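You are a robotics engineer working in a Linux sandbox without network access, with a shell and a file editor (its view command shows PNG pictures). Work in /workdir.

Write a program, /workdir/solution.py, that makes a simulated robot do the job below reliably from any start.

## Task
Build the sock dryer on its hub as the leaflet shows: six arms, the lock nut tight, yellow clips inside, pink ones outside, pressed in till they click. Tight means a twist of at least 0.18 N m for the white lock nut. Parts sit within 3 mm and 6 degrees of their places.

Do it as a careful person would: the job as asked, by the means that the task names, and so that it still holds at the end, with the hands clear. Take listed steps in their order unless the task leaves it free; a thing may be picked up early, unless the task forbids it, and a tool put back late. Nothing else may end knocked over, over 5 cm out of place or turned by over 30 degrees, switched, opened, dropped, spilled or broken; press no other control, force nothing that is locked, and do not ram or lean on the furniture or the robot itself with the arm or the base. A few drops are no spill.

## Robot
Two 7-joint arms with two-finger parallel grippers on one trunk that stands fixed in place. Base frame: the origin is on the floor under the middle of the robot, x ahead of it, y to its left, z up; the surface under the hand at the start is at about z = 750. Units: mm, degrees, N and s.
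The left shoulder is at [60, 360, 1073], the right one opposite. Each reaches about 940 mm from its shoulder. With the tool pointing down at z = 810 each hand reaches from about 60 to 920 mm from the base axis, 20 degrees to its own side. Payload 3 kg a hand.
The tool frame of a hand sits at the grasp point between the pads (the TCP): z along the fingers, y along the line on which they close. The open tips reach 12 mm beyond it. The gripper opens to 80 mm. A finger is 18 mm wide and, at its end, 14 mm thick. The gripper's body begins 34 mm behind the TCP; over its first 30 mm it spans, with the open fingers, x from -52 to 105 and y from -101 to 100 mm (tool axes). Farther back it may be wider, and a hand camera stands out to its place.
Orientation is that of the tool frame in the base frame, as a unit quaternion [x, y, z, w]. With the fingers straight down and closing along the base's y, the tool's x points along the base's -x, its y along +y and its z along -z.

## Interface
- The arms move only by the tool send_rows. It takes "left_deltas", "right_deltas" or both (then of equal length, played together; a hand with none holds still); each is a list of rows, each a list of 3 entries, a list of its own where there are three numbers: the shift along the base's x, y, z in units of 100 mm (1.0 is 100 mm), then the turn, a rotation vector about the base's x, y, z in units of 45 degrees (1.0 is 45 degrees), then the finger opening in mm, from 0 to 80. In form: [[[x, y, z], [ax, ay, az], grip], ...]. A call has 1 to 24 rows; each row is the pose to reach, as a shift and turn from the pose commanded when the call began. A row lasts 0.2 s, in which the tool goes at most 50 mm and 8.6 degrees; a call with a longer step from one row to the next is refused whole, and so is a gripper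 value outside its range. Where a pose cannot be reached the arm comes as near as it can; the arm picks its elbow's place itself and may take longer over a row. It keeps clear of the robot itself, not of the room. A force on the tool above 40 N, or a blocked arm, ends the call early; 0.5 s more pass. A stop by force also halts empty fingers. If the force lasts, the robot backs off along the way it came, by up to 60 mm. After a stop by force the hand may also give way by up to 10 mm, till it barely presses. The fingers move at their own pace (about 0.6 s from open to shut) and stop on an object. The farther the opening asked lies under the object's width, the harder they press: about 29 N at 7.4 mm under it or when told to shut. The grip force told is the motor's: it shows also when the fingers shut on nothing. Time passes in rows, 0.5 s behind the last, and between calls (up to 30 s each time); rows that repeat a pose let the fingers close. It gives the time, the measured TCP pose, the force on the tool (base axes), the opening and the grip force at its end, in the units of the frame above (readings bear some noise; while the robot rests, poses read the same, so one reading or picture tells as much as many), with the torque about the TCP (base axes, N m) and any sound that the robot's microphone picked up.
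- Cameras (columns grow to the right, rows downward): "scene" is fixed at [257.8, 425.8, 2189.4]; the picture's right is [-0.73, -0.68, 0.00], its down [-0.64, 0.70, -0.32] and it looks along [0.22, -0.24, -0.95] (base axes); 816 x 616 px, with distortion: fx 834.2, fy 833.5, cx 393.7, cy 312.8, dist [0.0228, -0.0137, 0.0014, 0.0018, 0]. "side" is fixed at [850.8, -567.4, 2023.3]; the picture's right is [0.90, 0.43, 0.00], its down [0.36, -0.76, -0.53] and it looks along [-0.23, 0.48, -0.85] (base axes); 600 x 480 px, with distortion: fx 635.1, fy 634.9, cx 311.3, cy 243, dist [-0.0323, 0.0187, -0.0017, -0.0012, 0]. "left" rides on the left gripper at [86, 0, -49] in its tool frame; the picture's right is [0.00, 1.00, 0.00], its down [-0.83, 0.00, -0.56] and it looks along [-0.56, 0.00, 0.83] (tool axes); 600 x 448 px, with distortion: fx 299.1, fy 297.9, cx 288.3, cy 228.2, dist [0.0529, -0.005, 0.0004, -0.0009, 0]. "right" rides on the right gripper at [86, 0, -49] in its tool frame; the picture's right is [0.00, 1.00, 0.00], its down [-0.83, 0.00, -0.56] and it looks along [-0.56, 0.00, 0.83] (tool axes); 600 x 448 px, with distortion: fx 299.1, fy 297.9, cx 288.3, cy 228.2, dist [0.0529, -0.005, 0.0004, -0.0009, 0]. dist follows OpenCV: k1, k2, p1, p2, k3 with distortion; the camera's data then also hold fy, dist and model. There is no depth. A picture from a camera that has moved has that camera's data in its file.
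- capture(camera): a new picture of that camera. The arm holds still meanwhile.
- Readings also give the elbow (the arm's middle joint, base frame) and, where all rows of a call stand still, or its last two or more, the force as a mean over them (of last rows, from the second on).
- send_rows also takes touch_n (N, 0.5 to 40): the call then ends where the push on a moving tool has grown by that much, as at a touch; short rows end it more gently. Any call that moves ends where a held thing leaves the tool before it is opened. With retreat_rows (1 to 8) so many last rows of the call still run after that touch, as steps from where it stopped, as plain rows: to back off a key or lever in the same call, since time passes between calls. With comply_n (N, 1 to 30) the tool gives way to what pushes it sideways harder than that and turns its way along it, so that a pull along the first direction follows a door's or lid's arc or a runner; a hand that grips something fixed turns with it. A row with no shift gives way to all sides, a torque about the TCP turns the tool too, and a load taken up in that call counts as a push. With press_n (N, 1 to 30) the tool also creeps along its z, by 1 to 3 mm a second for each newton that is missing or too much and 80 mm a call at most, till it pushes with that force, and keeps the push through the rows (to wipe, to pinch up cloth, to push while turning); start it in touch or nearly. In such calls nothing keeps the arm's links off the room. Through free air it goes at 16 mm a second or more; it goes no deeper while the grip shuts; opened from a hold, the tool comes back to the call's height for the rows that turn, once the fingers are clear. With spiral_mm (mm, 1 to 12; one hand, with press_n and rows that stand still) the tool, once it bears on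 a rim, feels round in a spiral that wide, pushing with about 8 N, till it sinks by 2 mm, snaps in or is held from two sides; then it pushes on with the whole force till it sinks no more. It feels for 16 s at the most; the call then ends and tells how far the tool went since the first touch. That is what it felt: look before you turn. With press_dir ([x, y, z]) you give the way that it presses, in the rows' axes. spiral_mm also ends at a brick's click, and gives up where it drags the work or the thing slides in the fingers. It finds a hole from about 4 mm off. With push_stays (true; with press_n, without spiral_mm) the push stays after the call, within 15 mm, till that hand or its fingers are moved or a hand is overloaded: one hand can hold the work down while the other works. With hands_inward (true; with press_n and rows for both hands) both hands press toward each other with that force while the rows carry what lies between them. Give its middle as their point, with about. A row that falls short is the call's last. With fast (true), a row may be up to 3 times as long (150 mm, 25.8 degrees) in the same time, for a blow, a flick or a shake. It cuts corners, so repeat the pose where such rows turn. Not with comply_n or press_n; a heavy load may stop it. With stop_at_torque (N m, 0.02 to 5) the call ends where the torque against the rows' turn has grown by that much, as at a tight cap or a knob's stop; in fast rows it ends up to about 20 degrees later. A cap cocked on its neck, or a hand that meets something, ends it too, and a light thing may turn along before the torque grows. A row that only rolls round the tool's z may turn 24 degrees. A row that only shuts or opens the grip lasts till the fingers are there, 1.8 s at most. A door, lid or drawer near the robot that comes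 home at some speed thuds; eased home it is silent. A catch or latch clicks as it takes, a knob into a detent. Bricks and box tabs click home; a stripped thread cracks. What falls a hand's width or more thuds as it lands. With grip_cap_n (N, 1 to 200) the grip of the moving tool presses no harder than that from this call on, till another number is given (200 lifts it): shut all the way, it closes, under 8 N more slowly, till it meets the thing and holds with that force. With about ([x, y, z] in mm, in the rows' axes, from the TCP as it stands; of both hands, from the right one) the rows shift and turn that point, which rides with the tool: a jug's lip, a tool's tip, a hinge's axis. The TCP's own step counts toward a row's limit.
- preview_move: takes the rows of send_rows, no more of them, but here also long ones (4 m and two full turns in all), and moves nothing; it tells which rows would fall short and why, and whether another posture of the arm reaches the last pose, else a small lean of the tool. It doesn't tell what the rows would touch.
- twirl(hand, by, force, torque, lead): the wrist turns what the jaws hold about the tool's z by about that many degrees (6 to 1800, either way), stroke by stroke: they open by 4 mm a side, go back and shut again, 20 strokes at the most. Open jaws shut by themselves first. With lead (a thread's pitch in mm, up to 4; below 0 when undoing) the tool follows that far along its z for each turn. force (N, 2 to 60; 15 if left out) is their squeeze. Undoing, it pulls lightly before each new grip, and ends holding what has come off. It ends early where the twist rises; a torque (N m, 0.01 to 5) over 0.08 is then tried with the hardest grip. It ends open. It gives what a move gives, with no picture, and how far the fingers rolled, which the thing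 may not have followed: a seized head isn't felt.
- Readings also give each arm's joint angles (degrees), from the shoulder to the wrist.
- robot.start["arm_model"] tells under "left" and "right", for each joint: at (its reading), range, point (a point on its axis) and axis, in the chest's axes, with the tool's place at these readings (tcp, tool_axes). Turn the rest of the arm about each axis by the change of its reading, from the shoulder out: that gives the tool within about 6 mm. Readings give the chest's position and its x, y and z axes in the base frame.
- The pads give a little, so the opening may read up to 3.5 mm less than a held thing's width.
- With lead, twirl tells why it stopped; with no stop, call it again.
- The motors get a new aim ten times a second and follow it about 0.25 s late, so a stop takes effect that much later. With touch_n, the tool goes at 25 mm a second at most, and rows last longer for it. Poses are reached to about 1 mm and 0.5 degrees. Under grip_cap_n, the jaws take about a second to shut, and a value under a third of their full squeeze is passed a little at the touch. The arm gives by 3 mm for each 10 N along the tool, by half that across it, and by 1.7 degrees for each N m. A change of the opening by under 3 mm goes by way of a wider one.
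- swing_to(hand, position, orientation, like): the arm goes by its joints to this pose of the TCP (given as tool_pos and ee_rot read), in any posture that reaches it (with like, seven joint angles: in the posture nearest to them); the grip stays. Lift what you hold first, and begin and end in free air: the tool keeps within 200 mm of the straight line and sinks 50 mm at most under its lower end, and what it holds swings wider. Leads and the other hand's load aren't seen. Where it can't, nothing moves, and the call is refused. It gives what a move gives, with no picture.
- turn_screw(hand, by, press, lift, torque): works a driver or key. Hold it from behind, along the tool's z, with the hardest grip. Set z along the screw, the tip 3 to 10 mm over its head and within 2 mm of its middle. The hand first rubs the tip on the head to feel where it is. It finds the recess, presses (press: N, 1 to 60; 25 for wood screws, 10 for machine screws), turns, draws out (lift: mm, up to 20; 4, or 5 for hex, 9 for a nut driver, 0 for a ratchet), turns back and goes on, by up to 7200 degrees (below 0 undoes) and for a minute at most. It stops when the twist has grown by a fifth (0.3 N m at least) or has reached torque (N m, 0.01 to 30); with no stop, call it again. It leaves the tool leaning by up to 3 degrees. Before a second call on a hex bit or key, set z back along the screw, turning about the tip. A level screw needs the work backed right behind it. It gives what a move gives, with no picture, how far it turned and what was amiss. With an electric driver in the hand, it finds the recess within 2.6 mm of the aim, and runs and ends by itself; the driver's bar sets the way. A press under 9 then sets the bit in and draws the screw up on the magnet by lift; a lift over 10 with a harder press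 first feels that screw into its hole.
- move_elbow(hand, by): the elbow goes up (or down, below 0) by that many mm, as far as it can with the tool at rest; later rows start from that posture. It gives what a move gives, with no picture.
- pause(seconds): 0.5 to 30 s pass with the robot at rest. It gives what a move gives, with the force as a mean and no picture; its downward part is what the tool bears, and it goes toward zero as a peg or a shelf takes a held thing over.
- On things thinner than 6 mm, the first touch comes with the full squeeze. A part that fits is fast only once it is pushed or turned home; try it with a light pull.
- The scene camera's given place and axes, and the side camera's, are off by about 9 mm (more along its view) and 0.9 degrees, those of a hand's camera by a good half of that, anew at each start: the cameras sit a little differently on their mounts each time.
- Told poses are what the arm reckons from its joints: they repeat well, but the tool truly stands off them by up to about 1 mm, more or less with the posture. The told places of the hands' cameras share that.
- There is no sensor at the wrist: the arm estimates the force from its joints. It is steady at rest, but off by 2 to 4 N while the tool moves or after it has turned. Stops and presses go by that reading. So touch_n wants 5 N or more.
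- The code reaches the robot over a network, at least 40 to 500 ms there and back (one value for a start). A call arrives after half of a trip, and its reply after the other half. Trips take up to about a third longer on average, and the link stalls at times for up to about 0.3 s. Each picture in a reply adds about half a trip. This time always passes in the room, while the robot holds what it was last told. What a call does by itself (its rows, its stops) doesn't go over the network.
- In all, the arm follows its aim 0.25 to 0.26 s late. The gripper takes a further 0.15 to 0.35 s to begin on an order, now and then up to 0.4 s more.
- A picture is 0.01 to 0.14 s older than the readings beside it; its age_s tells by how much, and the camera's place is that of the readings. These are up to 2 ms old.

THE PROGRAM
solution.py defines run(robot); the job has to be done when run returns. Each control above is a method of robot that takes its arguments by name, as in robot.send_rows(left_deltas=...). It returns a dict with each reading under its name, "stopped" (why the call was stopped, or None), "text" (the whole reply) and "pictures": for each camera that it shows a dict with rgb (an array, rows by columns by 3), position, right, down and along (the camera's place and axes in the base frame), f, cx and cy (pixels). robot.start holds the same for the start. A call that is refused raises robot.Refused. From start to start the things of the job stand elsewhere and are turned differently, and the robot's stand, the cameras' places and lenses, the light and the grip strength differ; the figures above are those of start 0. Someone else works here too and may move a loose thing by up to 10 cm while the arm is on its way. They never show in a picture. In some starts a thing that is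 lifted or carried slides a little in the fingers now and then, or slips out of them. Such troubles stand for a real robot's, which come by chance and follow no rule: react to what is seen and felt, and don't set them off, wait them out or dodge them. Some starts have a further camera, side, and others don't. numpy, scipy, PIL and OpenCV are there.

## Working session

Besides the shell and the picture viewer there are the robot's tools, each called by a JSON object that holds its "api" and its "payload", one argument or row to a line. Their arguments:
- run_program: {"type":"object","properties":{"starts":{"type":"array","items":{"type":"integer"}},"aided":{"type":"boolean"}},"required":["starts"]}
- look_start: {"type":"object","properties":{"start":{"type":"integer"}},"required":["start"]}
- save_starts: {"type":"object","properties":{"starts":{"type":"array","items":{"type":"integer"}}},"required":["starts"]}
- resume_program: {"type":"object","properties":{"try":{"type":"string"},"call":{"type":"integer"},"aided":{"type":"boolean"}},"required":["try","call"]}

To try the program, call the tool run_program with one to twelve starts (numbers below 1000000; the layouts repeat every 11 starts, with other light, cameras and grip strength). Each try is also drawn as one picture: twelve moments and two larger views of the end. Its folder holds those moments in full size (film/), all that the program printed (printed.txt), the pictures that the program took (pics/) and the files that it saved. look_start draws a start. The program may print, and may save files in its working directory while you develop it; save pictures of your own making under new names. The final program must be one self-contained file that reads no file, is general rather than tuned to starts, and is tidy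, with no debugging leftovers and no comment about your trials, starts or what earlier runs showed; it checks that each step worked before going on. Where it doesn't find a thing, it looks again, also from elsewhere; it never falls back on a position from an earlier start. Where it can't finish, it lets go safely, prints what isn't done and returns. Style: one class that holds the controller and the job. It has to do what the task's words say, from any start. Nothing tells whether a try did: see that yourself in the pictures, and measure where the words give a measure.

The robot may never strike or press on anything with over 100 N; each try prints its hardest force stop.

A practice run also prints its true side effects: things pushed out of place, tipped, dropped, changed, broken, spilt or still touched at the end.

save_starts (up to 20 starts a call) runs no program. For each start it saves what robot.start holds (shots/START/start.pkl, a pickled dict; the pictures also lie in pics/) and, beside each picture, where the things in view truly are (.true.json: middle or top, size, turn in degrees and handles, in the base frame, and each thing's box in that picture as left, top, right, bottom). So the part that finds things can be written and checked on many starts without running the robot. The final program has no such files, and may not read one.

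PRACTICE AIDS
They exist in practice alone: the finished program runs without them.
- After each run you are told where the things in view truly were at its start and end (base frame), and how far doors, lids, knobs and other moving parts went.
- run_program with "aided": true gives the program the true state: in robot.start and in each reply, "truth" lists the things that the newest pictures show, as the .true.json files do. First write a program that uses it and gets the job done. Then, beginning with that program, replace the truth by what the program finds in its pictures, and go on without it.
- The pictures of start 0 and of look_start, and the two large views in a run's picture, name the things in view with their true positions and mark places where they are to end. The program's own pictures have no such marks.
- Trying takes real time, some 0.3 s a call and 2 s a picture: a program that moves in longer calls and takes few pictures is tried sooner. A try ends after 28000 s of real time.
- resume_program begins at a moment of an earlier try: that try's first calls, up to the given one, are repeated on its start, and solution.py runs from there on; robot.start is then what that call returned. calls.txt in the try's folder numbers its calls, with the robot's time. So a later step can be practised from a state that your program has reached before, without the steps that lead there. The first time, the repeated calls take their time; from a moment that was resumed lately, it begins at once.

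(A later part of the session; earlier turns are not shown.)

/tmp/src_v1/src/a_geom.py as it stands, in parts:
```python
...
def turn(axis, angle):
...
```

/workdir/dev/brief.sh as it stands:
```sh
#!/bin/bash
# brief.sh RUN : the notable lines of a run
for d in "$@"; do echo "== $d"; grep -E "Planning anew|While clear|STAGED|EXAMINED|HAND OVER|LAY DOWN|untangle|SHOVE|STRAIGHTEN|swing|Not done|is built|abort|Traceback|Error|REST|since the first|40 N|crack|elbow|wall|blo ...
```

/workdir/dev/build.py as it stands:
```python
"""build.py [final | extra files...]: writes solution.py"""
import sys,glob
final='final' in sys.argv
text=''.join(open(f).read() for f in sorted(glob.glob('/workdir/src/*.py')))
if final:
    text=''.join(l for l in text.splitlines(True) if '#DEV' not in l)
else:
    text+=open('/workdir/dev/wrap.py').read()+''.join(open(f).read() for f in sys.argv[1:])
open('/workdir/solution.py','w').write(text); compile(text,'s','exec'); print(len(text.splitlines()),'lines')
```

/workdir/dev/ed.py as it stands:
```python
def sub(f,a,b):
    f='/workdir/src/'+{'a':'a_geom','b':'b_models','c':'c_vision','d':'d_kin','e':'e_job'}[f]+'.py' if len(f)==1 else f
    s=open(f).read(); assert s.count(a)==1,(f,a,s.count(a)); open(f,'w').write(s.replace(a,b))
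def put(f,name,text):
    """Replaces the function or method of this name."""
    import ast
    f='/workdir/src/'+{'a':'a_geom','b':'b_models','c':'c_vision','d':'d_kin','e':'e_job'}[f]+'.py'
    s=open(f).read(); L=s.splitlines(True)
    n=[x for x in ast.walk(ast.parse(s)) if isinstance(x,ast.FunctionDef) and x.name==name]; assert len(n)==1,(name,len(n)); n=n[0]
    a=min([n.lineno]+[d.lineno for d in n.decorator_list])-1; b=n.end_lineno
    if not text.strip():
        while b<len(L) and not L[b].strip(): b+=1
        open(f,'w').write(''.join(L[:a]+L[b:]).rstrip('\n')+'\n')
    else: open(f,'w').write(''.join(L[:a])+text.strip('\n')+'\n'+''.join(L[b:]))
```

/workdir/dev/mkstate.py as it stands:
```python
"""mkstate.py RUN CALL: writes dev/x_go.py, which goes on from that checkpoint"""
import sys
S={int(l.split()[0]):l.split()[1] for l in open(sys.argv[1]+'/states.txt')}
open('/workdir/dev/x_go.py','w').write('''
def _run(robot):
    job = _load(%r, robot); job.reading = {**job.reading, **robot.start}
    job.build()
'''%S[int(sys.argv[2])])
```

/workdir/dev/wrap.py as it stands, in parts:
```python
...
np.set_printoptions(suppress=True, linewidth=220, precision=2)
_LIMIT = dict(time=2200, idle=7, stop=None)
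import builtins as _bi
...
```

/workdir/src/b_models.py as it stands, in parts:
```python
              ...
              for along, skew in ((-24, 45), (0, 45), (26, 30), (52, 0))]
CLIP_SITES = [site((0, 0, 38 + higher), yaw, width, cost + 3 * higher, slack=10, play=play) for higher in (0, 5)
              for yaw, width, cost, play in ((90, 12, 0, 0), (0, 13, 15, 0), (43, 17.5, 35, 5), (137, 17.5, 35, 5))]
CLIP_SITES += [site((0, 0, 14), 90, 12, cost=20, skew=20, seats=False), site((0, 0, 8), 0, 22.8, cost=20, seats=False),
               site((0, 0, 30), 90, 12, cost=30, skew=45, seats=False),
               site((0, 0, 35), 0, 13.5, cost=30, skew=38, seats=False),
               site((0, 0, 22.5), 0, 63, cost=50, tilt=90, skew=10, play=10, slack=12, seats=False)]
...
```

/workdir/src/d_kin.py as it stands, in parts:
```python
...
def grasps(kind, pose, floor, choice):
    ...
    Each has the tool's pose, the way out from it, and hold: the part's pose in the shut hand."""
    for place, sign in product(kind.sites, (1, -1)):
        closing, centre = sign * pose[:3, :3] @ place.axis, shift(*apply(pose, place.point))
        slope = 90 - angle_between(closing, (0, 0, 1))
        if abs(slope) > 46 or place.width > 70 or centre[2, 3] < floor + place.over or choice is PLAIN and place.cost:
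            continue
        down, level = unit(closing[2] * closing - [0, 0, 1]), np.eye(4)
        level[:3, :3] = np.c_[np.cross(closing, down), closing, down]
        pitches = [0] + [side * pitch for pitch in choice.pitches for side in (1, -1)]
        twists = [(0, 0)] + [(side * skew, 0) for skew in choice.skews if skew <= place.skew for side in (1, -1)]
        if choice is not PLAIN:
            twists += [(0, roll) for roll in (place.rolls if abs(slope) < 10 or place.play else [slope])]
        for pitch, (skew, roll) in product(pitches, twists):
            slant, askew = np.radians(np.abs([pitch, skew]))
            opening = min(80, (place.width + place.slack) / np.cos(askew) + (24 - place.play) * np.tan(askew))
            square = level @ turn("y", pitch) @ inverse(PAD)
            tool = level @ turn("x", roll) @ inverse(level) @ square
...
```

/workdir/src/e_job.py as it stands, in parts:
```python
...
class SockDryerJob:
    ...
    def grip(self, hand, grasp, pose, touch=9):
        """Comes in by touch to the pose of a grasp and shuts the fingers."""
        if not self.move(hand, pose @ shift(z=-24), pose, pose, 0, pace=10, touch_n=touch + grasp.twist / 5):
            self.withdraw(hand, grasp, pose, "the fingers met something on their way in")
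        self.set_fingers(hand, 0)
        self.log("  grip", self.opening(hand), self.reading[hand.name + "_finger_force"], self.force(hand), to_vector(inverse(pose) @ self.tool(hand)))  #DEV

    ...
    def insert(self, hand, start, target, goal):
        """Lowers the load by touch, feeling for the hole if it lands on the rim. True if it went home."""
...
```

```bash
cd /workdir && cat > /tmp/e.py <<'EOF'
import sys; sys.path.insert(0,'/workdir/dev')
from ed import *
put('b','site','''
def site(point, yaw, width, cost=0, tilt=0, slack=16, lean=90, skew=0, play=0, rolls=(), over=2.5, seats=True):
    """A place to grip a part, the fingers closing along yaw and tilt from slack more than its width.

    The hand may lean by up to lean, and come in askew by up to skew, or rolled; shutting it then turns the part, all
    but the play. The fingertips stay over what the part lies on. seats tells whether it can be mounted from this grip.
    """
    return SimpleNamespace(point=point, axis=(turn("z", yaw) @ turn("y", tilt))[:3, 0], width=width, cost=cost,
                           slack=slack, lean=lean, skew=skew, play=play, rolls=rolls, over=over, seats=seats)
''')
sub('b','''CLIP_SITES = [site((0, 0, 38 + higher), yaw, width, cost + 3 * higher, slack=10, play=play) for higher in (0, 5)
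              for yaw, width, cost, play in ((90, 12, 0, 0), (0, 13, 15, 0), (43, 17.5, 35, 5), (137, 17.5, 35, 5))]
''','''# Across its taper (yaw 0) a clip needs the flat of the pads, or it is squeezed out.
CLIP_SITES = [site((0, 0, 38 + higher), yaw, width, cost + 3 * higher, slack=10, lean=90 if yaw else 37, play=play)
              for higher in (0, 5)
              for yaw, width, cost, play in ((90, 12, 0, 0), (0, 13, 15, 0), (43, 17.5, 35, 5), (137, 17.5, 35, 5))]
''')
sub('b','0, 13.5, cost=30, skew=38','0, 13.5, cost=30, lean=37, skew=38')
sub('d','for pitch in choice.pitches for side in (1, -1)]','for pitch in choice.pitches if pitch <= place.lean for side in (1, -1)]')
EOF
python3 /tmp/e.py; grep -h "HAND OVER.*\[1. 0. 0.\] lean 44" runs/0[12]*/log.txt | wc -l; sed -i 's/_LIMIT = dict(time=2200, idle=7/_LIMIT = dict(time=3000, idle=14/' dev/wrap.py; python3 dev/mkstate.py runs/022_start38 231 && python3 dev/build.py dev/x_go.py
```

```text
2
2118 lines
```

{"api": "resume_program", "payload": {
  "try": "022_start38",
  "call": 231
}}

```text
start 38: the program ran to its end; ended at 906 s after 52 calls; force stops 0; side effects: none; picture: runs/023_start38/film.png
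truly, at the start (base frame, mm): teal dryer arm middle [552.0, 143.0, 758.0], turned -78.0 degrees; teal dryer arm middle [586.0, 303.0, 758.0], turned -8.0 degrees; teal dryer arm middle [547.0, 253.0, 758.0], turned 5.0 degrees; teal dryer arm middle [472.0, 150.0, 758.0], turned -107.0 degrees; teal dryer arm middle [747.0, 119.0, 758.0], turned 150.0 degrees; teal dryer arm middle [779.0, 239.0, 758.0], turned 94.0 degrees; yellow swivel clip middle [469.0, -286.0, 788.0], turned -5.0 degrees; yellow swivel clip middle [477.0, -330.0, 788.0], turned 6.0 degrees; yellow swivel clip middle [485.0, -375.0, 788.0], turned 17.0 degrees; yellow swivel clip middle [515.0, -278.0, 788.0], turned -2.0 degrees; yellow swivel clip middle [522.0, -323.0, 788.0], turned 9.0 degrees; yellow swivel clip middle [530.0, -367.0, 788.0], turned 20.0 degrees; pink swivel clip middle [608.0, -315.0, 788.0], turned 8.0 degrees; pink swivel clip middle [625.0, -356.0, 788.0], turned 19.0 degrees; pink swivel clip middle [642.0, -398.0, 788.0], turned 30.0 degrees; pink swivel clip middle [650.0, -297.0, 788.0], turned 11.0 degrees
truly, at the end (base frame, mm): teal dryer arm middle [620.0, -184.0, 836.0], turned -90.0 degrees; teal dryer arm middle [693.0, -143.0, 836.0], turned -31.0 degrees; teal dryer arm middle [694.0, -58.0, 836.0], turned 30.0 degrees; teal dryer arm middle [547.0, -141.0, 836.0], turned -150.0 degrees; teal dryer arm middle [547.0, -57.0, 836.0], turned 150.0 degrees; teal dryer arm middle [621.0, -15.0, 836.0], turned 90.0 degrees; yellow swivel clip middle [694.0, -58.0, 867.0], turned 30.0 degrees; yellow swivel clip middle [546.0, -141.0, 867.0], turned 29.0 degrees; yellow swivel clip middle [621.0, -15.0, 867.0], turned 90.0 degrees; yellow swivel clip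 middle [547.0, -57.0, 867.0], turned -30.0 degrees; yellow swivel clip middle [693.0, -143.0, 867.0], turned 150.0 degrees; yellow swivel clip middle [621.0, -279.0, 756.0], turned 143.0 degrees; pink swivel clip middle [484.0, -374.0, 788.0], turned 17.0 degrees; pink swivel clip middle [528.0, -367.0, 788.0], turned 20.0 degrees; pink swivel clip middle [647.0, -404.0, 788.0], turned 30.0 degrees; pink swivel clip middle [468.0, -285.0, 788.0], turned -5.0 degrees
dev abort at 12 mounted
wall 486 cpu 306
```

```bash
cd /workdir; dev/brief.sh runs/023_* | grep -v "elbow\|STRAI" | cut -c1-150; python3 dev/mkstate.py runs/022_start33 449 && python3 dev/build.py dev/x_go.py
```

```text
== runs/023_start38
[4 749s]   to REST [ 485. -375.] cost 101
[13 778s]   to REST [ 469. -287.] cost 101
[22 810s]   to REST [ 530. -368.] cost 93
[27 817s] SHOVE yellow clip right [ 585. -295.  756.   19.  117.  116.] -> [ 630. -286.  756.   18. -119. -118.] [ 555. -276.  769.   25.   30.  -77.]
[39 866s] EXAMINED yellow clip [ 619. -279.  762.] [ 607.4  -296.81  756.71   36.43  106.91  105.09] score 0.52 0.53
[44 893s]   to REST [ 477. -332.] cost 114
    [50] send_rows: stopped in row 3 (right hand): it sank and bears again, or is held from two sides | the right tool went since the first touch: [-1
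Planning anew: no further yellow clip can be reached.
dev abort at 12 mounted
wall 486 cpu 306
2118 lines
```

```bash
cd /workdir; ls; ls dev dev/old runs; wc -l src/*; grep -n "def " src/e_job.py
```

```text
dev
pics
runs
shots
solution.py
src
start0
v
dev:
ba0.py
base.py
brief.sh
build.py
calls.py
cam.py
col.py
col2.py
ed.py
ex1.py
fake.py
geo1.py
geo1_cam.pk
geo1_tool.pk
geo2.py
insp.py
lay.py
layouts0.pk
lib.py
m1.py
m2.py
mc.py
mc2.py
mkstate.py
mont.py
old
pics.py
simplan.py
state.py
t1.py
t10.py
t11.py
t13.py
t14.py
t15.py
t16.py
t17.py
t18.py
t19.py
t2.py
t20.py
t21.py
t22.py
t23.py
t24.py
t25.py
t26.py
t27.py
t28.py
t3.py
t4.py
t5.py
t6.py
t7.py
t8.py
t9.py
trk.py
wrap.py
x_drop.py
x_go.py
x_nut.py
x_state.py
x_survey.py
x_twist.py

dev/old:
src_v1
src_v2
src_v3
src_v4
src_v5

runs:
002_start1
003_start0
004_start3
005_start3
007_start0
007_start7
007_start8
008_start1
008_start6
009_start1
010_start2
010_start4
010_start5
010_start7
011_start11
011_start12
011_start13
011_start14
011_start15
011_start16
011_start17
011_start18
011_start19
011_start20
011_start21
011_start3
012_start1
012_start4
012_start6
012_start9
013_start11
013_start18
013_start19
013_start21
013_start23
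013_start24
013_start25
013_start26
013_start27
013_start28
013_start29
013_start31
014_start27
015_start32
015_start33
015_start34
015_start35
015_start36
015_start37
015_start38
015_start39
015_start40
015_start41
015_start42
015_start43
016_start44
016_start45
016_start46
016_start47
016_start48
016_start49
016_start50
016_start51
016_start52
016_start53
016_start54
016_start57
017_start44
018_start44
019_start55
019_start56
019_start58
019_start59
019_start60
019_start61
019_start62
019_start63
019_start64
019_start65
019_start66
019_start67
020_start55
021_start62
022_start33
022_start34
022_start35
022_start36
022_start37
022_start38
022_start39
022_start40
022_start41
022_start42
022_start43
023_start38
   141 src/a_geom.py
   151 src/b_models.py
   374 src/c_vision.py
   208 src/d_kin.py
  1175 src/e_job.py
  2049 total
10:    def __init__(self, robot):
27:    def call(self, control, **arguments):
34:    def tool(self, hand):
39:    def force(self, hand):
42:    def opening(self, hand):
45:    def joints(self, hand):
48:    def move(self, hand, *steps, pace=45.0, **options):
69:    def set_fingers(self, hand, opening):
76:    def take_stock(self, hand):
82:    def travel(self, hand, target, grip=None):
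109:    def tangled(self, hand):
114:    def untangle(self, hand):
127:    def raise_elbow(self, hand):
135:    def park(self, *hands):
143:    def check_load(self, hand):
153:    def obstacles(self, *but):
163:    def headroom(self, points):
170:    def room(self, pose, opening, cloud, load=None):
183:    def failures(self, hand, poses):
191:    def effort(self, hand, poses, ways, openings, cloud, spare=1.0):
217:    def snap(self, hand):
234:    def place_shot(hand, shot):
238:    def views(self, hand, point, distance, pitches=(-20, 0, 15), rolls=(0,)):
252:    def find_jig(self):
279:    def calibrate(self, hand):
311:    def loose(self, kind=None):
315:    def missing(self, kind):
318:    def add(self, kind, pose, seen_from, astray=False):
323:    def forget(self, part, *places):
330:    def floor(self, point):
334:    def cover(self, shot, shape, pose, but=None):
348:    def notice(self, shot, target=None):
375:    def unexplained(self, shot, kind, but=None):
385:    def discover(self, shot, kind):
389:        def fresh(pose, share):
398:        def accept(pose):
417:    def sightings(self, shot, kind):
430:    def examine(self, kind, point, known=None):
442:        def judge(guess):
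459:    def look(self, point, distances=(340,), earlier=()):
464:        def drawback(hand, pose):
481:    def around(self, radius, angles):
484:    def search(self):
507:    def way_out(self, part, grasp, others):
516:        def under(offset):
532:    def picks(self, part, choice, seating=True):
547:    def carries(self, picks, goals, spare=1.0):
574:    def rests(self, kind, seats):
588:    def plan(self, kind, parts, choice=USUAL):
608:    def meetings(self, giver):
628:    def shoves(self, part, blind):
635:        def drawback(after):
661:    def seat_pose(self, seat):
665:    def open_seats(self, kind):
673:    def see_hub(self, shot):
683:    def see_mounted(self, shot, seat):
704:    def see_nut(self, shot, nut):
715:    def see_loose(self, hand, part, planned):
728:    def see_load(self, hand, shot):
737:        def judge(pose, coarse=()):
753:    def see_goal(self, shot, goal):
763:    def inspect(self):
779:    def strays(self, hub):
785:    def crooked(self):
792:    def grip(self, hand, grasp, pose, touch=9):
799:    def check_grip(self, hand, grasp, pose):
804:    def withdraw(self, hand, grasp, pose, reason=None):
812:    def pick_up(self, pick):
833:    def hand_over(self, giver, pick):
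854:    def mountable(part):
859:    def put_down(self, hand, goal, yaw):
885:    def insert(self, hand, start, target, goal):
887:        def height():
892:        def press(**options):
911:    def let_go(self, hand):
919:    def deliver(self, plan):
936:    def tighten(self, hand, seat):
960:    def return_to_nut(self):
974:    def swing_arm(self, seat, where):
989:    def straighten(self, finished):
1000:    def bring(self, kind, parts):
1015:    def shove(self, parts, blind=False):
1034:    def make_way(self, part):
1036:        def distance(thing):
1049:    def lay_down(self, hand):
1069:    def carry_on(self, hand):
1089:    def prepare(self):
1107:    def mount(self, kind):
1125:    def step(self):
1145:    def build(self):
1166:    def report(self):
1174:def run(robot):
```

```bash
cd /workdir; sed -n 1,500p src/e_job.py
```

```text
# ---------------------------------------------------------------- the controller and the job

class SockDryerJob:
    """Drives the two hands, keeps track of the parts and builds the dryer.

    A step that does not work out raises RuntimeError; the job then frees the hands and plans anew."""

    def __init__(self, robot):
        self.robot, self.reading, self.heard = robot, robot.start, ""
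        self.jig = self.hub = self.leaflet = None
        self.hands, self.parts, self.leads, self.mishaps = [], [], [], []
        self.rack_holes, self.bare_spots = [], []
        self.seats, self.stage, self.corrections = make_seats(), KINDS["arm"], 0
        self.surveyed = self.tight = False
        for name, side in HANDS.items():
            hand = SimpleNamespace(name=name, chain=make_chain(robot.start, name), grip=80.0, load=None, casts=[],
                                   rest=shift(270, 460 * side, FREE_Z + 160) @ DOWN, parked=False, idle=np.zeros(3),
                                   offset=np.zeros(3), bias=np.zeros(3), mount=np.eye(4), calibrated=False, stuck=False)
            hand.aim = self.tool(hand)
            hand.camera = inverse(hand.aim) @ make_shot(robot.start["pictures"][name]).told
            self.hands.append(hand)

    # ------------------------------------------------------------ moving

    def call(self, control, **arguments):
        try:
            self.reading = getattr(self.robot, control)(**arguments)
        except self.robot.Refused as refusal:
            raise RuntimeError(f"{control} was refused: {refusal}") from refusal
        self.heard += str(self.reading.get("heard", ""))

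    def tool(self, hand):
        pose = shift(*self.reading[hand.name + "_tool_pos"] + hand.offset)
        pose[:3, :3] = Rotation.from_quat(self.reading[hand.name + "_ee_rot"]).as_matrix()
        return pose

    def force(self, hand):
        return np.array(self.reading[hand.name + "_ft_force"])

    def opening(self, hand):
        return self.reading[hand.name + "_opening"]

    def joints(self, hand):
        return np.array(self.reading[hand.name + "_joint angles"])

    def move(self, hand, *steps, pace=45.0, **options):
        """Plays steps, each a pose to go straight to or an opening. Tells whether it got to the end."""
        rows, pose, grip = [], hand.aim, hand.grip
        for step in steps:
            if np.ndim(step):
                rows += [(between(pose, step, share), grip) for share in shares(*gap(pose, step), pace)]
                pose = step
            else:
                grip = float(step)
                rows.append((pose, grip))
        for first in range(0, len(rows), 24):
            deltas = [[((pose - hand.aim)[:3, 3] / 100).tolist(),
                       (to_vector(pose @ inverse(hand.aim))[3:] / 45).tolist(), grip]
                      for pose, grip in rows[first:first + 24]]
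            self.call("send_rows", **{hand.name + "_deltas": deltas}, **options)
            hand.aim, hand.grip = rows[first:first + 24][-1]
            if self.reading["stopped"] or "out of reach" in self.reading["text"]:
                self.take_stock(hand)
                return False
        return True

    def set_fingers(self, hand, opening):
        """Opens or shuts the fingers, which may begin late, and waits for them."""
        for _ in range(4):
            squeezing = self.reading[hand.name + "_finger_force"] > 15
            if abs(self.opening(hand) - opening) > 2 and not (squeezing and opening == 0):
                self.move(hand, opening)

    def take_stock(self, hand):
        """Takes the hand as it now stands for the start of the next rows."""
        hand.aim = self.tool(hand)
        squeezing = self.reading[hand.name + "_finger_force"] > 5
        hand.grip = 0.0 if squeezing else float(np.clip(self.opening(hand), 0, 80))

    def travel(self, hand, target, grip=None):
        """Goes to a pose by the lowest way that is clear, the other hand out of the way unless it holds a part."""
        if target is not hand.rest:
            self.park(*(other for other in self.hands if other is not hand and not other.load))
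        nearby = np.all(np.array(gap(hand.aim, target)) < (60, 30))
        if self.tangled(hand) and not nearby:
            self.untangle(hand)
        hand.parked, hand.grip = False, hand.grip if grip is None else float(grip)
        goal = self.joints(hand) if nearby else postures(hand.chain, [target], 0)[0][0]
        cloud, width = self.obstacles(), max(hand.grip, self.opening(hand))
        for height in np.arange(min(hand.aim[2, 3], target[2, 3], FREE_Z), FREE_Z + 20, 15):
            start, end = (shift(z=max(height - pose[2, 3], 0)) @ pose for pose in (hand.aim, target))
            path = route(hand.chain, start, end, self.joints(hand), goal)
            if self.leaflet is None or all(self.room(pose, width, cloud, hand.load) > 16 for pose in path):
                break
        path = [hand.aim] + path[int(height <= hand.aim[2, 3]):] + [target]
        arrived = self.move(hand, *path[1:])
        self.check_load(hand)
        if not arrived and max(gap(hand.aim, target)) > 3:
            reason = self.reading["stopped"] or "out of reach"
            self.mishaps.append((hand.name, target))
            passed = path[:max(1, np.argmin([sum(gap(hand.aim, pose)) for pose in path]))]
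            self.move(hand, *passed[:-4:-1])
            hand.stuck = reason == "out of reach"
            raise RuntimeError(f"the {hand.name} hand did not get through: {reason}")
        self.raise_elbow(hand)

    def tangled(self, hand):
        """Whether the arm has got stuck, or its elbow or wrist has flipped out of the posture that plans take."""
        joints = self.joints(hand)
        return hand.stuck or abs(joints[2]) > 100 or abs(joints[4]) > 150 or joints[5] < 0

    def untangle(self, hand):
        """Goes straight up, and from there by the joints to the rest pose."""
        self.log("untangle", hand.name, self.joints(hand))  #DEV
        self.move(hand, within_reach(hand.chain, shift(z=max(FREE_Z + 60 - hand.aim[2, 3], 0)) @ hand.aim))
        hand.stuck = False
        if hand.aim[2, 3] > FREE_Z - 40:
            with suppress(RuntimeError):
                self.call("swing_to", hand=hand.name, position=(hand.rest[:3, 3] - hand.offset).tolist(),
                          orientation=Rotation.from_matrix(hand.rest[:3, :3]).as_quat().tolist(),
                          like=postures(hand.chain, [hand.rest], 0)[0][0].tolist())
            self.take_stock(hand)
        self.log("  now", self.joints(hand), hand.aim[:3, 3])  #DEV

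    def raise_elbow(self, hand):
        """Undoes the sideways drift of the elbow, which the plans take to be up."""
        joints = np.vstack([postures(hand.chain, [hand.aim], 0)[0], self.joints(hand)])
        best, elbow = forward(hand.chain, joints)[2][:, 3]
        if np.linalg.norm(best - elbow) > 120 and best[2] > elbow[2] + 30 and not self.tangled(hand):
            self.log("elbow", hand.name, joints.round().tolist(), best - elbow)  #DEV
            self.call("move_elbow", hand=hand.name, by=float(best[2] - elbow[2]))

    def park(self, *hands):
        for hand in hands:
            if not hand.parked:
                self.travel(hand, hand.rest)
                if self.tangled(hand):
                    self.untangle(hand)
                hand.parked = True

    def check_load(self, hand):
        """Notices from the fingers that what they held is gone."""
        part = hand.load
        if part and self.opening(hand) < part.grasp.site.width - 8:
            hand.load = None
            self.forget(part, (part.pose + hand.aim)[:3, 3] / 2, hand.aim[:3, 3])
            raise RuntimeError(f"the {part.kind.name} slipped out of the {hand.name} hand")

    # ------------------------------------------------------------ keeping clear

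    def obstacles(self, *but):
        """Points all over the stand, the leaflet, the parts and the tops of the racks."""
        clouds, left_out = [np.zeros((1, 3))], {id(part) for part in but}
        if self.leaflet is not None:
            clouds += [apply(self.jig, JIG.cloud), apply(self.jig, LEGS.cloud), apply(self.leaflet, LEAFLET.cloud)]
        parts = [part for part in self.parts if id(part) not in left_out and part.hold is None]
        clouds += [apply(part.pose, part.kind.shape.cloud) for part in parts]
        holes = self.rack_holes + [part.pose for part in parts if racked(part)]
        return np.vstack(clouds + [apply(pose, patch(20, 0, 8)) for pose in holes])

    def headroom(self, points):
        """How far each point lies off the bench, the stand's top and the leaflet."""
        x, y, z = np.moveaxis(apply(inverse(self.jig), points), -1, 0)
        out, faces = np.hypot(x, y) - JIG_RADIUS, LEAFLET.planes[0]
        leaflet = (apply(inverse(self.leaflet), points) @ faces[:, :3].T + faces[:, 3]).max(-1)
        return np.min([z + JIG_HEIGHT, np.max([out, z, -JIG_THICKNESS - z], 0), leaflet - 5], 0)

    def room(self, pose, opening, cloud, load=None):
        """How near the hand at this pose, or its load, comes to anything; 30 stands for far."""
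        least = 30.0
        bodies = [(pose, hand_boxes(opening))] + ([(pose @ load.hold, load.kind.shape.boxes)] if load else [])
        for frame, boxes in bodies:
            local = (cloud - frame[:3, 3]) @ frame[:3, :3]
            near = np.all((local > boxes.min((0, 1)) - 20) & (local < boxes.max((0, 1)) + 20), 1)
            over = self.headroom(apply(frame, box_points(boxes))).min(1)
            if frame is pose:
                over[:6] += 8  # fingertips are meant to come close to what a part lies on
            least = min(least, box_distance(local[near], boxes), over.min())
        return least

    def failures(self, hand, poses):
        """How often the hand has failed at or near each of these poses, or at the stop before it."""
        counts, stages = np.zeros(len(poses)), np.array([poses, poses @ APPROACH])
        for name, pose in self.mishaps:
            unlike = np.abs(stages - pose) * [1, 1, 1, 0.01]
            counts += (name == hand.name) * (unlike.max((2, 3)).min(0) < 0.15)
        return counts

    def effort(self, hand, poses, ways, openings, cloud, spare=1.0):
        """What it costs to come in to each pose along its way (infinite if it cannot be done), and the joints."""
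        joints, reached = postures(hand.chain, poses, spare)
        centres = limb_centres(hand.chain, joints)
        limbs = np.minimum(cKDTree(cloud).query(centres, distance_upper_bound=100)[0], self.headroom(centres)).min(1)
        other = self.hands[hand is self.hands[0]]
        ends = np.concatenate([centres[:, :1], np.array(poses)[:, None, :3, 3]], 1)
        apart = np.min([np.linalg.norm((ends - point)[..., :2], axis=2).min(1)
                        for point in (other.rest[:3, 3], other.chain.points[0])], 0)
        costs = (0.4 * np.maximum(65 - joints[:, 3], 0) + 0.3 * np.maximum(np.abs(joints[:, 4]) - 50, 0)
                 + 0.3 * np.maximum(np.abs(joints[:, 6] + 35) - 100, 0) + np.maximum(LIMB_RADIUS + 15 - limbs, 0)
                 + 0.2 * np.maximum(400 - apart, 0))
        costs[~reached | (limbs < LIMB_RADIUS) | (apart < 310)] = np.inf
        failures = self.failures(hand, np.array(poses))
        costs += np.where(failures < 3, 45 * failures, np.inf)
        for k in np.flatnonzero(np.isfinite(costs)):
            offsets = list(np.linspace(np.zeros(3), ways[k], 1 + int(np.linalg.norm(ways[k]) / 12)))
            offsets += [ways[k] + (0, 0, up) for up in (18, 36, 54) if poses[k][2, 3] + up < self.jig[2, 3] + 20]
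            room = 30.0
            while offsets and room >= 2 * spare:
                room = min(room, self.room(shift(*offsets.pop(0)) @ poses[k], openings[k], cloud))
            costs[k] += 4 * max(8 - room, 0) if room >= 2 * spare else np.inf
        return costs, joints

    # ------------------------------------------------------------ looking

    def snap(self, hand):
        """A picture from the hand at rest in free air; its camera's pose also tells the tool's best."""
        shot = make_shot(self.robot.capture(camera=hand.name)["pictures"][hand.name])
        self.place_shot(hand, shot)
        on_wood = False
        if hand.calibrated:
            hand.aim = shot.tool
            shot.stand, shot.leaflet = shadow(shot, STAND, self.jig), shadow(shot, LEAFLET, self.leaflet)
            on_wood = cv2.erode(shot.stand, np.ones((9, 9), np.uint8)) > 0
        hand.casts.append(colour_cast(shot))
        add_masks(shot, [np.median(each[np.isfinite(each)]) if np.isfinite(each).any() else 0.0
                         for each in np.transpose(hand.casts)], on_wood)
        fingers = SimpleNamespace(solids=box_points(hand_boxes(self.opening(hand) + 4)[:6]))
        shot.hidden = shot.fingers = silhouette(shot, fingers, shot.tool, 2 if hand.calibrated else 25)
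        return shot

    @staticmethod
    def place_shot(hand, shot):
        told = shift(*hand.offset - hand.bias) @ shot.told
        shot.pose, shot.tool = told @ hand.mount, told @ inverse(hand.camera)

    def views(self, hand, point, distance, pitches=(-20, 0, 15), rolls=(0,)):
        """Costs, joints and tool poses of the views of a point that the hand can take, the best first."""
        ahead = shift(*-apply(hand.camera, (0, 0, distance)))
        leans = list(product(range(0, 360, 30), pitches, rolls))
        poses = [shift(*point) @ turn("z", yaw) @ DOWN @ turn("y", pitch) @ turn("x", roll) @ ahead
                 for yaw, pitch, roll in leans]
        cloud = self.obstacles()
        costs, joints = self.effort(hand, poses, np.zeros((len(poses), 3)), [80] * len(poses), cloud)
        costs += 0.1 * np.abs(joints - self.joints(hand))[:, 6] + 0.3 * np.abs(leans)[:, 1:].sum(1) + 10 * hand.parked
        return [(costs[k], joints[k], poses[k]) for k in np.argsort(costs)
                if np.isfinite(costs[k]) and self.room(poses[k], 80, cloud) > 20]

    # ------------------------------------------------------------ finding the hub

    def find_jig(self):
        """Looks from high up at the likeliest places of the round stand till one shows the hub."""
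        shots = []
        for picture in self.robot.start["pictures"].values():
            shot = make_shot(picture)
            add_masks(shot, np.nan_to_num(colour_cast(shot)))
            shots.append(shot)
        places = stand_places(shots) + list(box((650, 450), (0, 250, -250), [TABLE_Z + JIG_HEIGHT]))
        for place in places:
            hand = self.hands[int(place[1] > 0)]
            for _ in range(2):
                facing = turn("z", bearing(place - hand.chain.points[0]) / 2)
                pose = shift(*place[:2], FREE_Z) @ facing @ shift(-70) @ DOWN
                self.travel(hand, within_reach(hand.chain, pose), 80)
                shot = self.snap(hand)
                nearer = stand_places([shot])
                jig = find_hub(shot, nearer[0] if nearer else place, 60)
                if jig is not None:
                    self.jig = shift(*jig[:2, 3], TABLE_Z + JIG_HEIGHT) @ turn("z", bearing(jig[:, 0]))
                    shot.pose = self.jig @ inverse(jig) @ shot.pose
                    self.leaflet = find_leaflet([shot, shot] + shots, self.jig)
                    return hand
                if not nearer:
                    break
                place = nearer[0]
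        raise RuntimeError("the hub was not found")

    def calibrate(self, hand):
        """Views the hub from several sides to find both it and how the camera truly sits on the hand."""
        views = [view for view in self.views(hand, apply(self.jig, (0, 0, 10)), 195, (-22, 0, 20), (-18, 0, 18))
                 if abs(view[1][6] + 30) < 105]
        chosen = views[:1]
        while 0 < len(chosen) < 4:
            chosen.append(max(views, key=lambda view: min(
                gap(view[2], other[2])[1] + 2 * angle_between(view[2][:3, 2], other[2][:3, 2]) for other in chosen)))
        shots, tools, found = [], [], []
        for _, _, pose in sorted(chosen, key=lambda view: view[1][6]):
            self.travel(hand, pose, 80)
            shot = self.snap(hand)
            jig = find_hub(shot, self.jig[:3, 3], 25)
            if jig is not None:
                jig = jig @ turn("z", 60 * round((bearing(self.jig[:, 0]) - bearing(jig[:, 0])) / 60))
                shots.append(shot)
                tools.append(self.tool(hand))
                found.append(match_edges(shot, JIG, jig, 2))
        if len(shots) < 3:
            raise RuntimeError(f"the {hand.name} camera does not see the hub well")
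        hand.camera, hand.bias = told_mount(tools, [shot.told for shot in shots])
        hand.mount, jig = true_mount(found, shift(*-hand.bias), self.jig)
        if not any(other.calibrated for other in self.hands):
            self.jig = self.hub = shift(z=self.jig[2, 3] - jig[2, 3]) @ jig
        hand.offset, hand.calibrated = (self.jig - jig)[:3, 3], True
        self.log("calibrated", hand.name, len(shots), to_vector(hand.camera), hand.bias, to_vector(hand.mount), to_vector(jig), hand.offset)  #DEV
        for shot in shots:
            self.place_shot(hand, shot)
        return shots

    # ------------------------------------------------------------ finding the parts

    def loose(self, kind=None):
        return [part for part in self.parts
                if part.seat is None and part.hold is None and (kind is None or part.kind is kind)]

    def missing(self, kind):
        return kind.count - sum(part.kind is kind for part in self.parts)

    def add(self, kind, pose, seen_from, astray=False):
        """Lists a part. One that turns up after the survey is doubted till it has been examined."""
        self.parts.append(SimpleNamespace(kind=kind, pose=pose, seat=None, hold=None, seen_from=seen_from,
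                                          astray=astray, doubted=self.surveyed and not astray))

    def forget(self, part, *places):
        """Takes a part off the list and notes where to look for it."""
        self.parts = [other for other in self.parts if other is not part]
        if part.seat:
            part.seat.part = None
        self.leads += [np.r_[place[:2], self.floor(place)] for place in (*places, apply(part.pose, part.kind.middle))]

    def floor(self, point):
        on_stand = np.linalg.norm(point[:2] - self.jig[:2, 3]) < JIG_RADIUS and point[2] > self.jig[2, 3] - 5
        return TABLE_Z + JIG_HEIGHT * on_stand

    def cover(self, shot, shape, pose, but=None):
        """Marks in a picture what stands in front of a shape at this pose."""
        eye, points = shot.pose[:3, 3], apply(pose, shape.cloud)
        shot.hidden = shot.fingers | (shot.stand if points[:, 2].mean() < self.jig[2, 3] else 0)
        things = [(part.kind.shape, part.pose) for part in self.parts if part is not but]
        for other, place in things + ([] if shape is HUB else [(HUB, self.hub)]):
            if np.linalg.norm(np.cross(place[:3, 3] - eye, unit(points - eye)), axis=1).min() < 70:
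                local = apply(inverse(place), eye), apply(inverse(place), points)
                depths = [entry(faces, *local) for faces in other.planes]
                front = [corners for corners, depth in zip(other.solids, depths)
                         if (depth < 0.99).sum() > 0.5 * np.isfinite(depth).sum()]
                if front:
                    shot.hidden = shot.hidden | silhouette(shot, SimpleNamespace(solids=front), place, 2)

    def notice(self, shot, target=None):
        """Brings the list of loose parts in line with a picture; the target has to pass a stricter check."""
        eye = shot.pose[:3, 3]
        for part in sorted(self.loose(), key=lambda part: np.linalg.norm(part.pose[:3, 3] - eye)):
            kind, middle = part.kind, apply(part.pose, part.kind.middle)
            distance = np.linalg.norm(middle - eye)
            grazing = angle_between(eye - middle, (0, 0, 1)) > 70 and part is not target
            if distance > SIGHT or grazing or angle_between(middle - eye, shot.pose[:3, 2]) > 50:
                continue
            self.cover(shot, kind.shape, part.pose, part)
            in_view, coloured, _ = coverage(shot, kind.shape, part.pose, kind.colour)
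            nearer = part is target or distance < 1.15 * part.seen_from
            if in_view < 0.6 or (coloured > 0.75 and not nearer):
                continue
            guesses = [part.pose] if part.astray else [part.pose @ turn("z", yaw) for yaw in kind.yaws]
            pose, score = max(refit([shot], kind, guesses, FLAT), refit([shot], kind, [part.pose], FLAT, coarse=()),
                              key=lambda found: found[1])
            if score < 0.55 or gap(pose, part.pose)[0] > 5: self.log("   again", kind.name, to_vector(pose).round(), "score", score, "view", in_view, "col", coloured, "d", round(distance), "moved", np.array(gap(pose, part.pose)))  #DEV
            strict = part is target and not (part.astray and coloured > 0.85)
            if score > 0.5:
                part.pose, part.seen_from = pose, distance
            elif strict or coloured < 0.4 or (nearer and score < 0.35 and not part.astray):
                self.forget(part)
        for kind in KINDS.values():
            if self.missing(kind):
                self.discover(shot, kind)

    def unexplained(self, shot, kind, but=None):
        """The pixels in a kind's colour that no known thing accounts for."""
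        known = shot.fingers | (shot.leaflet > shot.stand)
        if kind.colour == "white":
            known |= silhouette(shot, HUB, self.hub, 3)
        for part in self.parts:
            if part.kind is kind and part is not but:
                known |= silhouette(shot, kind.shape, part.pose, 3)
        return (shot.masks[kind.colour] > known).astype(np.uint8)

    def discover(self, shot, kind):
        """Adds the parts of a kind that the picture shows upright on the bench or in a rack."""
        unexplained = self.unexplained(shot, kind)

        def fresh(pose, share):
            middle = apply(pose, kind.middle)
            if (angle_between(shot.pose[:3, 3] - middle, (0, 0, 1)) > 62
                    or cv2.mean(unexplained, silhouette(shot, kind.shape, pose))[0] < 0.6 * share
                    or any(np.linalg.norm(apply(part.pose, part.kind.middle) - middle) < 14 for part in self.parts)):
                return False
            self.cover(shot, kind.shape, pose)
            return self.missing(kind) and coverage(shot, kind.shape, pose, kind.colour)[0] > share

        def accept(pose):
            if fresh(pose, 0.65):
                distance = np.linalg.norm(pose[:3, 3] - shot.pose[:3, 3])
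                self.add(kind, pose, distance)
                unexplained[silhouette(shot, kind.shape, pose, 1) > 0] = 0
                self.log("   found", kind.name, to_vector(pose).round(), "d", round(distance))  #DEV

        doubtful = []
        shot.hidden = shot.fingers | shot.stand | shot.leaflet
        for guesses in list(guess_poses(shot, kind, unexplained & (1 - shot.hidden))):
            if fresh(guesses[0], 0.5):
                pose, score = refit([shot], kind, guesses, FLAT)
                if score > 0.7:
                    accept(pose)
                elif score > 0.58:
                    doubtful.append((pose, score))
        for pose, _ in sorted(doubtful, key=lambda find: -find[1]):
            accept(pose)

    def sightings(self, shot, kind):
        """Places on the bench or the stand where an unexplained patch has the colour and size of a part."""
        mask = cv2.morphologyEx(self.unexplained(shot, kind), cv2.MORPH_OPEN, np.ones((4, 4), np.uint8))
        _, labels, stats, centres = cv2.connectedComponentsWithStats(mask)
        for label in 1 + np.argsort(-stats[1:, 4]):
            floor = TABLE_Z + JIG_HEIGHT * (shot.stand[labels == label].mean() > 0.5)
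            point = ground(shot, [centres[label]], floor + 12)[0]
            distance = np.linalg.norm(point - shot.pose[:3, 3])
            if distance < SIGHT and 130 < stats[label, 4] * (distance / shot.focal[0]) ** 2 < 7000:
                near, far = (cv2.dilate(np.uint8(labels == label), np.ones((size, size), np.uint8)) for size in (9, 21))
                if cv2.mean(shot.masks["mat"] + shot.masks["wood"], far - near)[0] > 0.35:
                    yield point

    def examine(self, kind, point, known=None):
        """Views a spot from three sides. Returns the pose of the part there, however it lies, or None."""
        shots, evidence = [], []
        while len(shots) < 3 and (shot := self.look(point, (190, 260), shots)):
            self.cover(shot, kind.shape, shift(*point) @ kind.lies[1] @ shift(*np.negative(kind.middle)), known)
            ruled_out = (shot.masks[kind.colour] + shot.hidden == 0).astype(np.float32)
            signs = cv2.dilate(self.unexplained(shot, kind, known) - ruled_out, np.ones((5, 5), np.uint8))
            evidence.append(cv2.GaussianBlur(signs, (0, 0), 3))
            shots.append(shot)
        if len(shots) < 2:
            return None

        def judge(guess):
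            for each in shots:
                self.cover(each, kind.shape, guess, known)
            fitted, merit = refit(shots, kind, [guess], LOOSE, coarse=(20, 12, 8, 4))
            points = apply(fitted, kind.shape.cloud)
            sunk = points[:, 2].min() < self.floor(np.r_[points.mean(0)[:2], points[:, 2].max()]) - 4
            return fitted, 0.0 if sunk else merit

        guesses = [*guess_lies(shots, evidence, kind, point)] + ([known.pose] if known else [])
        fits = []
        for _ in range(3):
            fits += [judge(guess) for guess in guesses]
            pose, score = max(fits, key=lambda found: found[1])
            guesses = look_alikes(kind, pose)
        self.log("EXAMINED", kind.name, point.round(), to_vector(pose), "score", max(f[1] for f in fits[:16]), score)  #DEV
        return pose if score > 0.5 else None

    def look(self, point, distances=(340,), earlier=()):
        """A picture of a point from a side not yet tried, with nothing large in the way; or None."""
        out = point[:2] - self.jig[:2, 3]
        by_stand = point - np.r_[unit(out) * max(np.linalg.norm(out) - JIG_RADIUS - 8, 0), -8]

        def drawback(hand, pose):
            eye = (pose @ hand.camera)[:3, 3]
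            screens = [blocked(shape, apply(inverse(frame), eye), apply(inverse(frame), [end]), reach)[0]
                       for shape, frame, end, reach in ((STAND, self.jig, point if earlier else by_stand, 1.0),
                                                        (LEAFLET, self.leaflet, point, 0.8))]
            alike = [max(55 - angle_between(eye - point, shot.pose[:3, 3] - point), 0) for shot in earlier]
            return 300 * sum(screens) + 2 * sum(alike) + 0.3 * np.linalg.norm(eye - point)

        views = [(cost + drawback(hand, pose), hand, pose) for hand, distance in product(self.hands, distances)
                 if hand.calibrated for cost, _, pose in self.views(hand, point, distance)]
        if not views:
            return None
        _, hand, pose = min(views, key=lambda view: view[0])
        self.mishaps.append((hand.name, pose))
        self.travel(hand, pose, 80)
        return self.snap(hand)

    def around(self, radius, angles):
        return [self.jig[:3, 3] + apply(turn("z", angle), (radius, 0, -JIG_HEIGHT)) for angle in angles]

    def search(self):
        """Looks about till every part is known: where one was lost, then all round the stand."""
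        places = self.leads + self.around(270, (-155, -110, -65, -20, 20, 65, 110, 155)) + [self.jig[:3, 3]]
        places += self.around(470, (125, 95, 65, -65, -95, -125)) * self.surveyed
        visited, examined = [], []
        for place in places:
            if not any(self.missing(kind) for kind in KINDS.values()):
                break
            if any(np.linalg.norm(place - other) < 80 for other in visited) or not (shot := self.look(place)):
                continue
            visited.append(place)
            self.log("look", place.round(), [self.missing(kind) for kind in KINDS.values()])  #DEV
            self.notice(shot)
            for kind in KINDS.values():
                for point in self.sightings(shot, kind) if self.surveyed else ():
                    if self.missing(kind) and all(np.linalg.norm(point - other) > 35 for other in examined):
                        examined.append(point)
```

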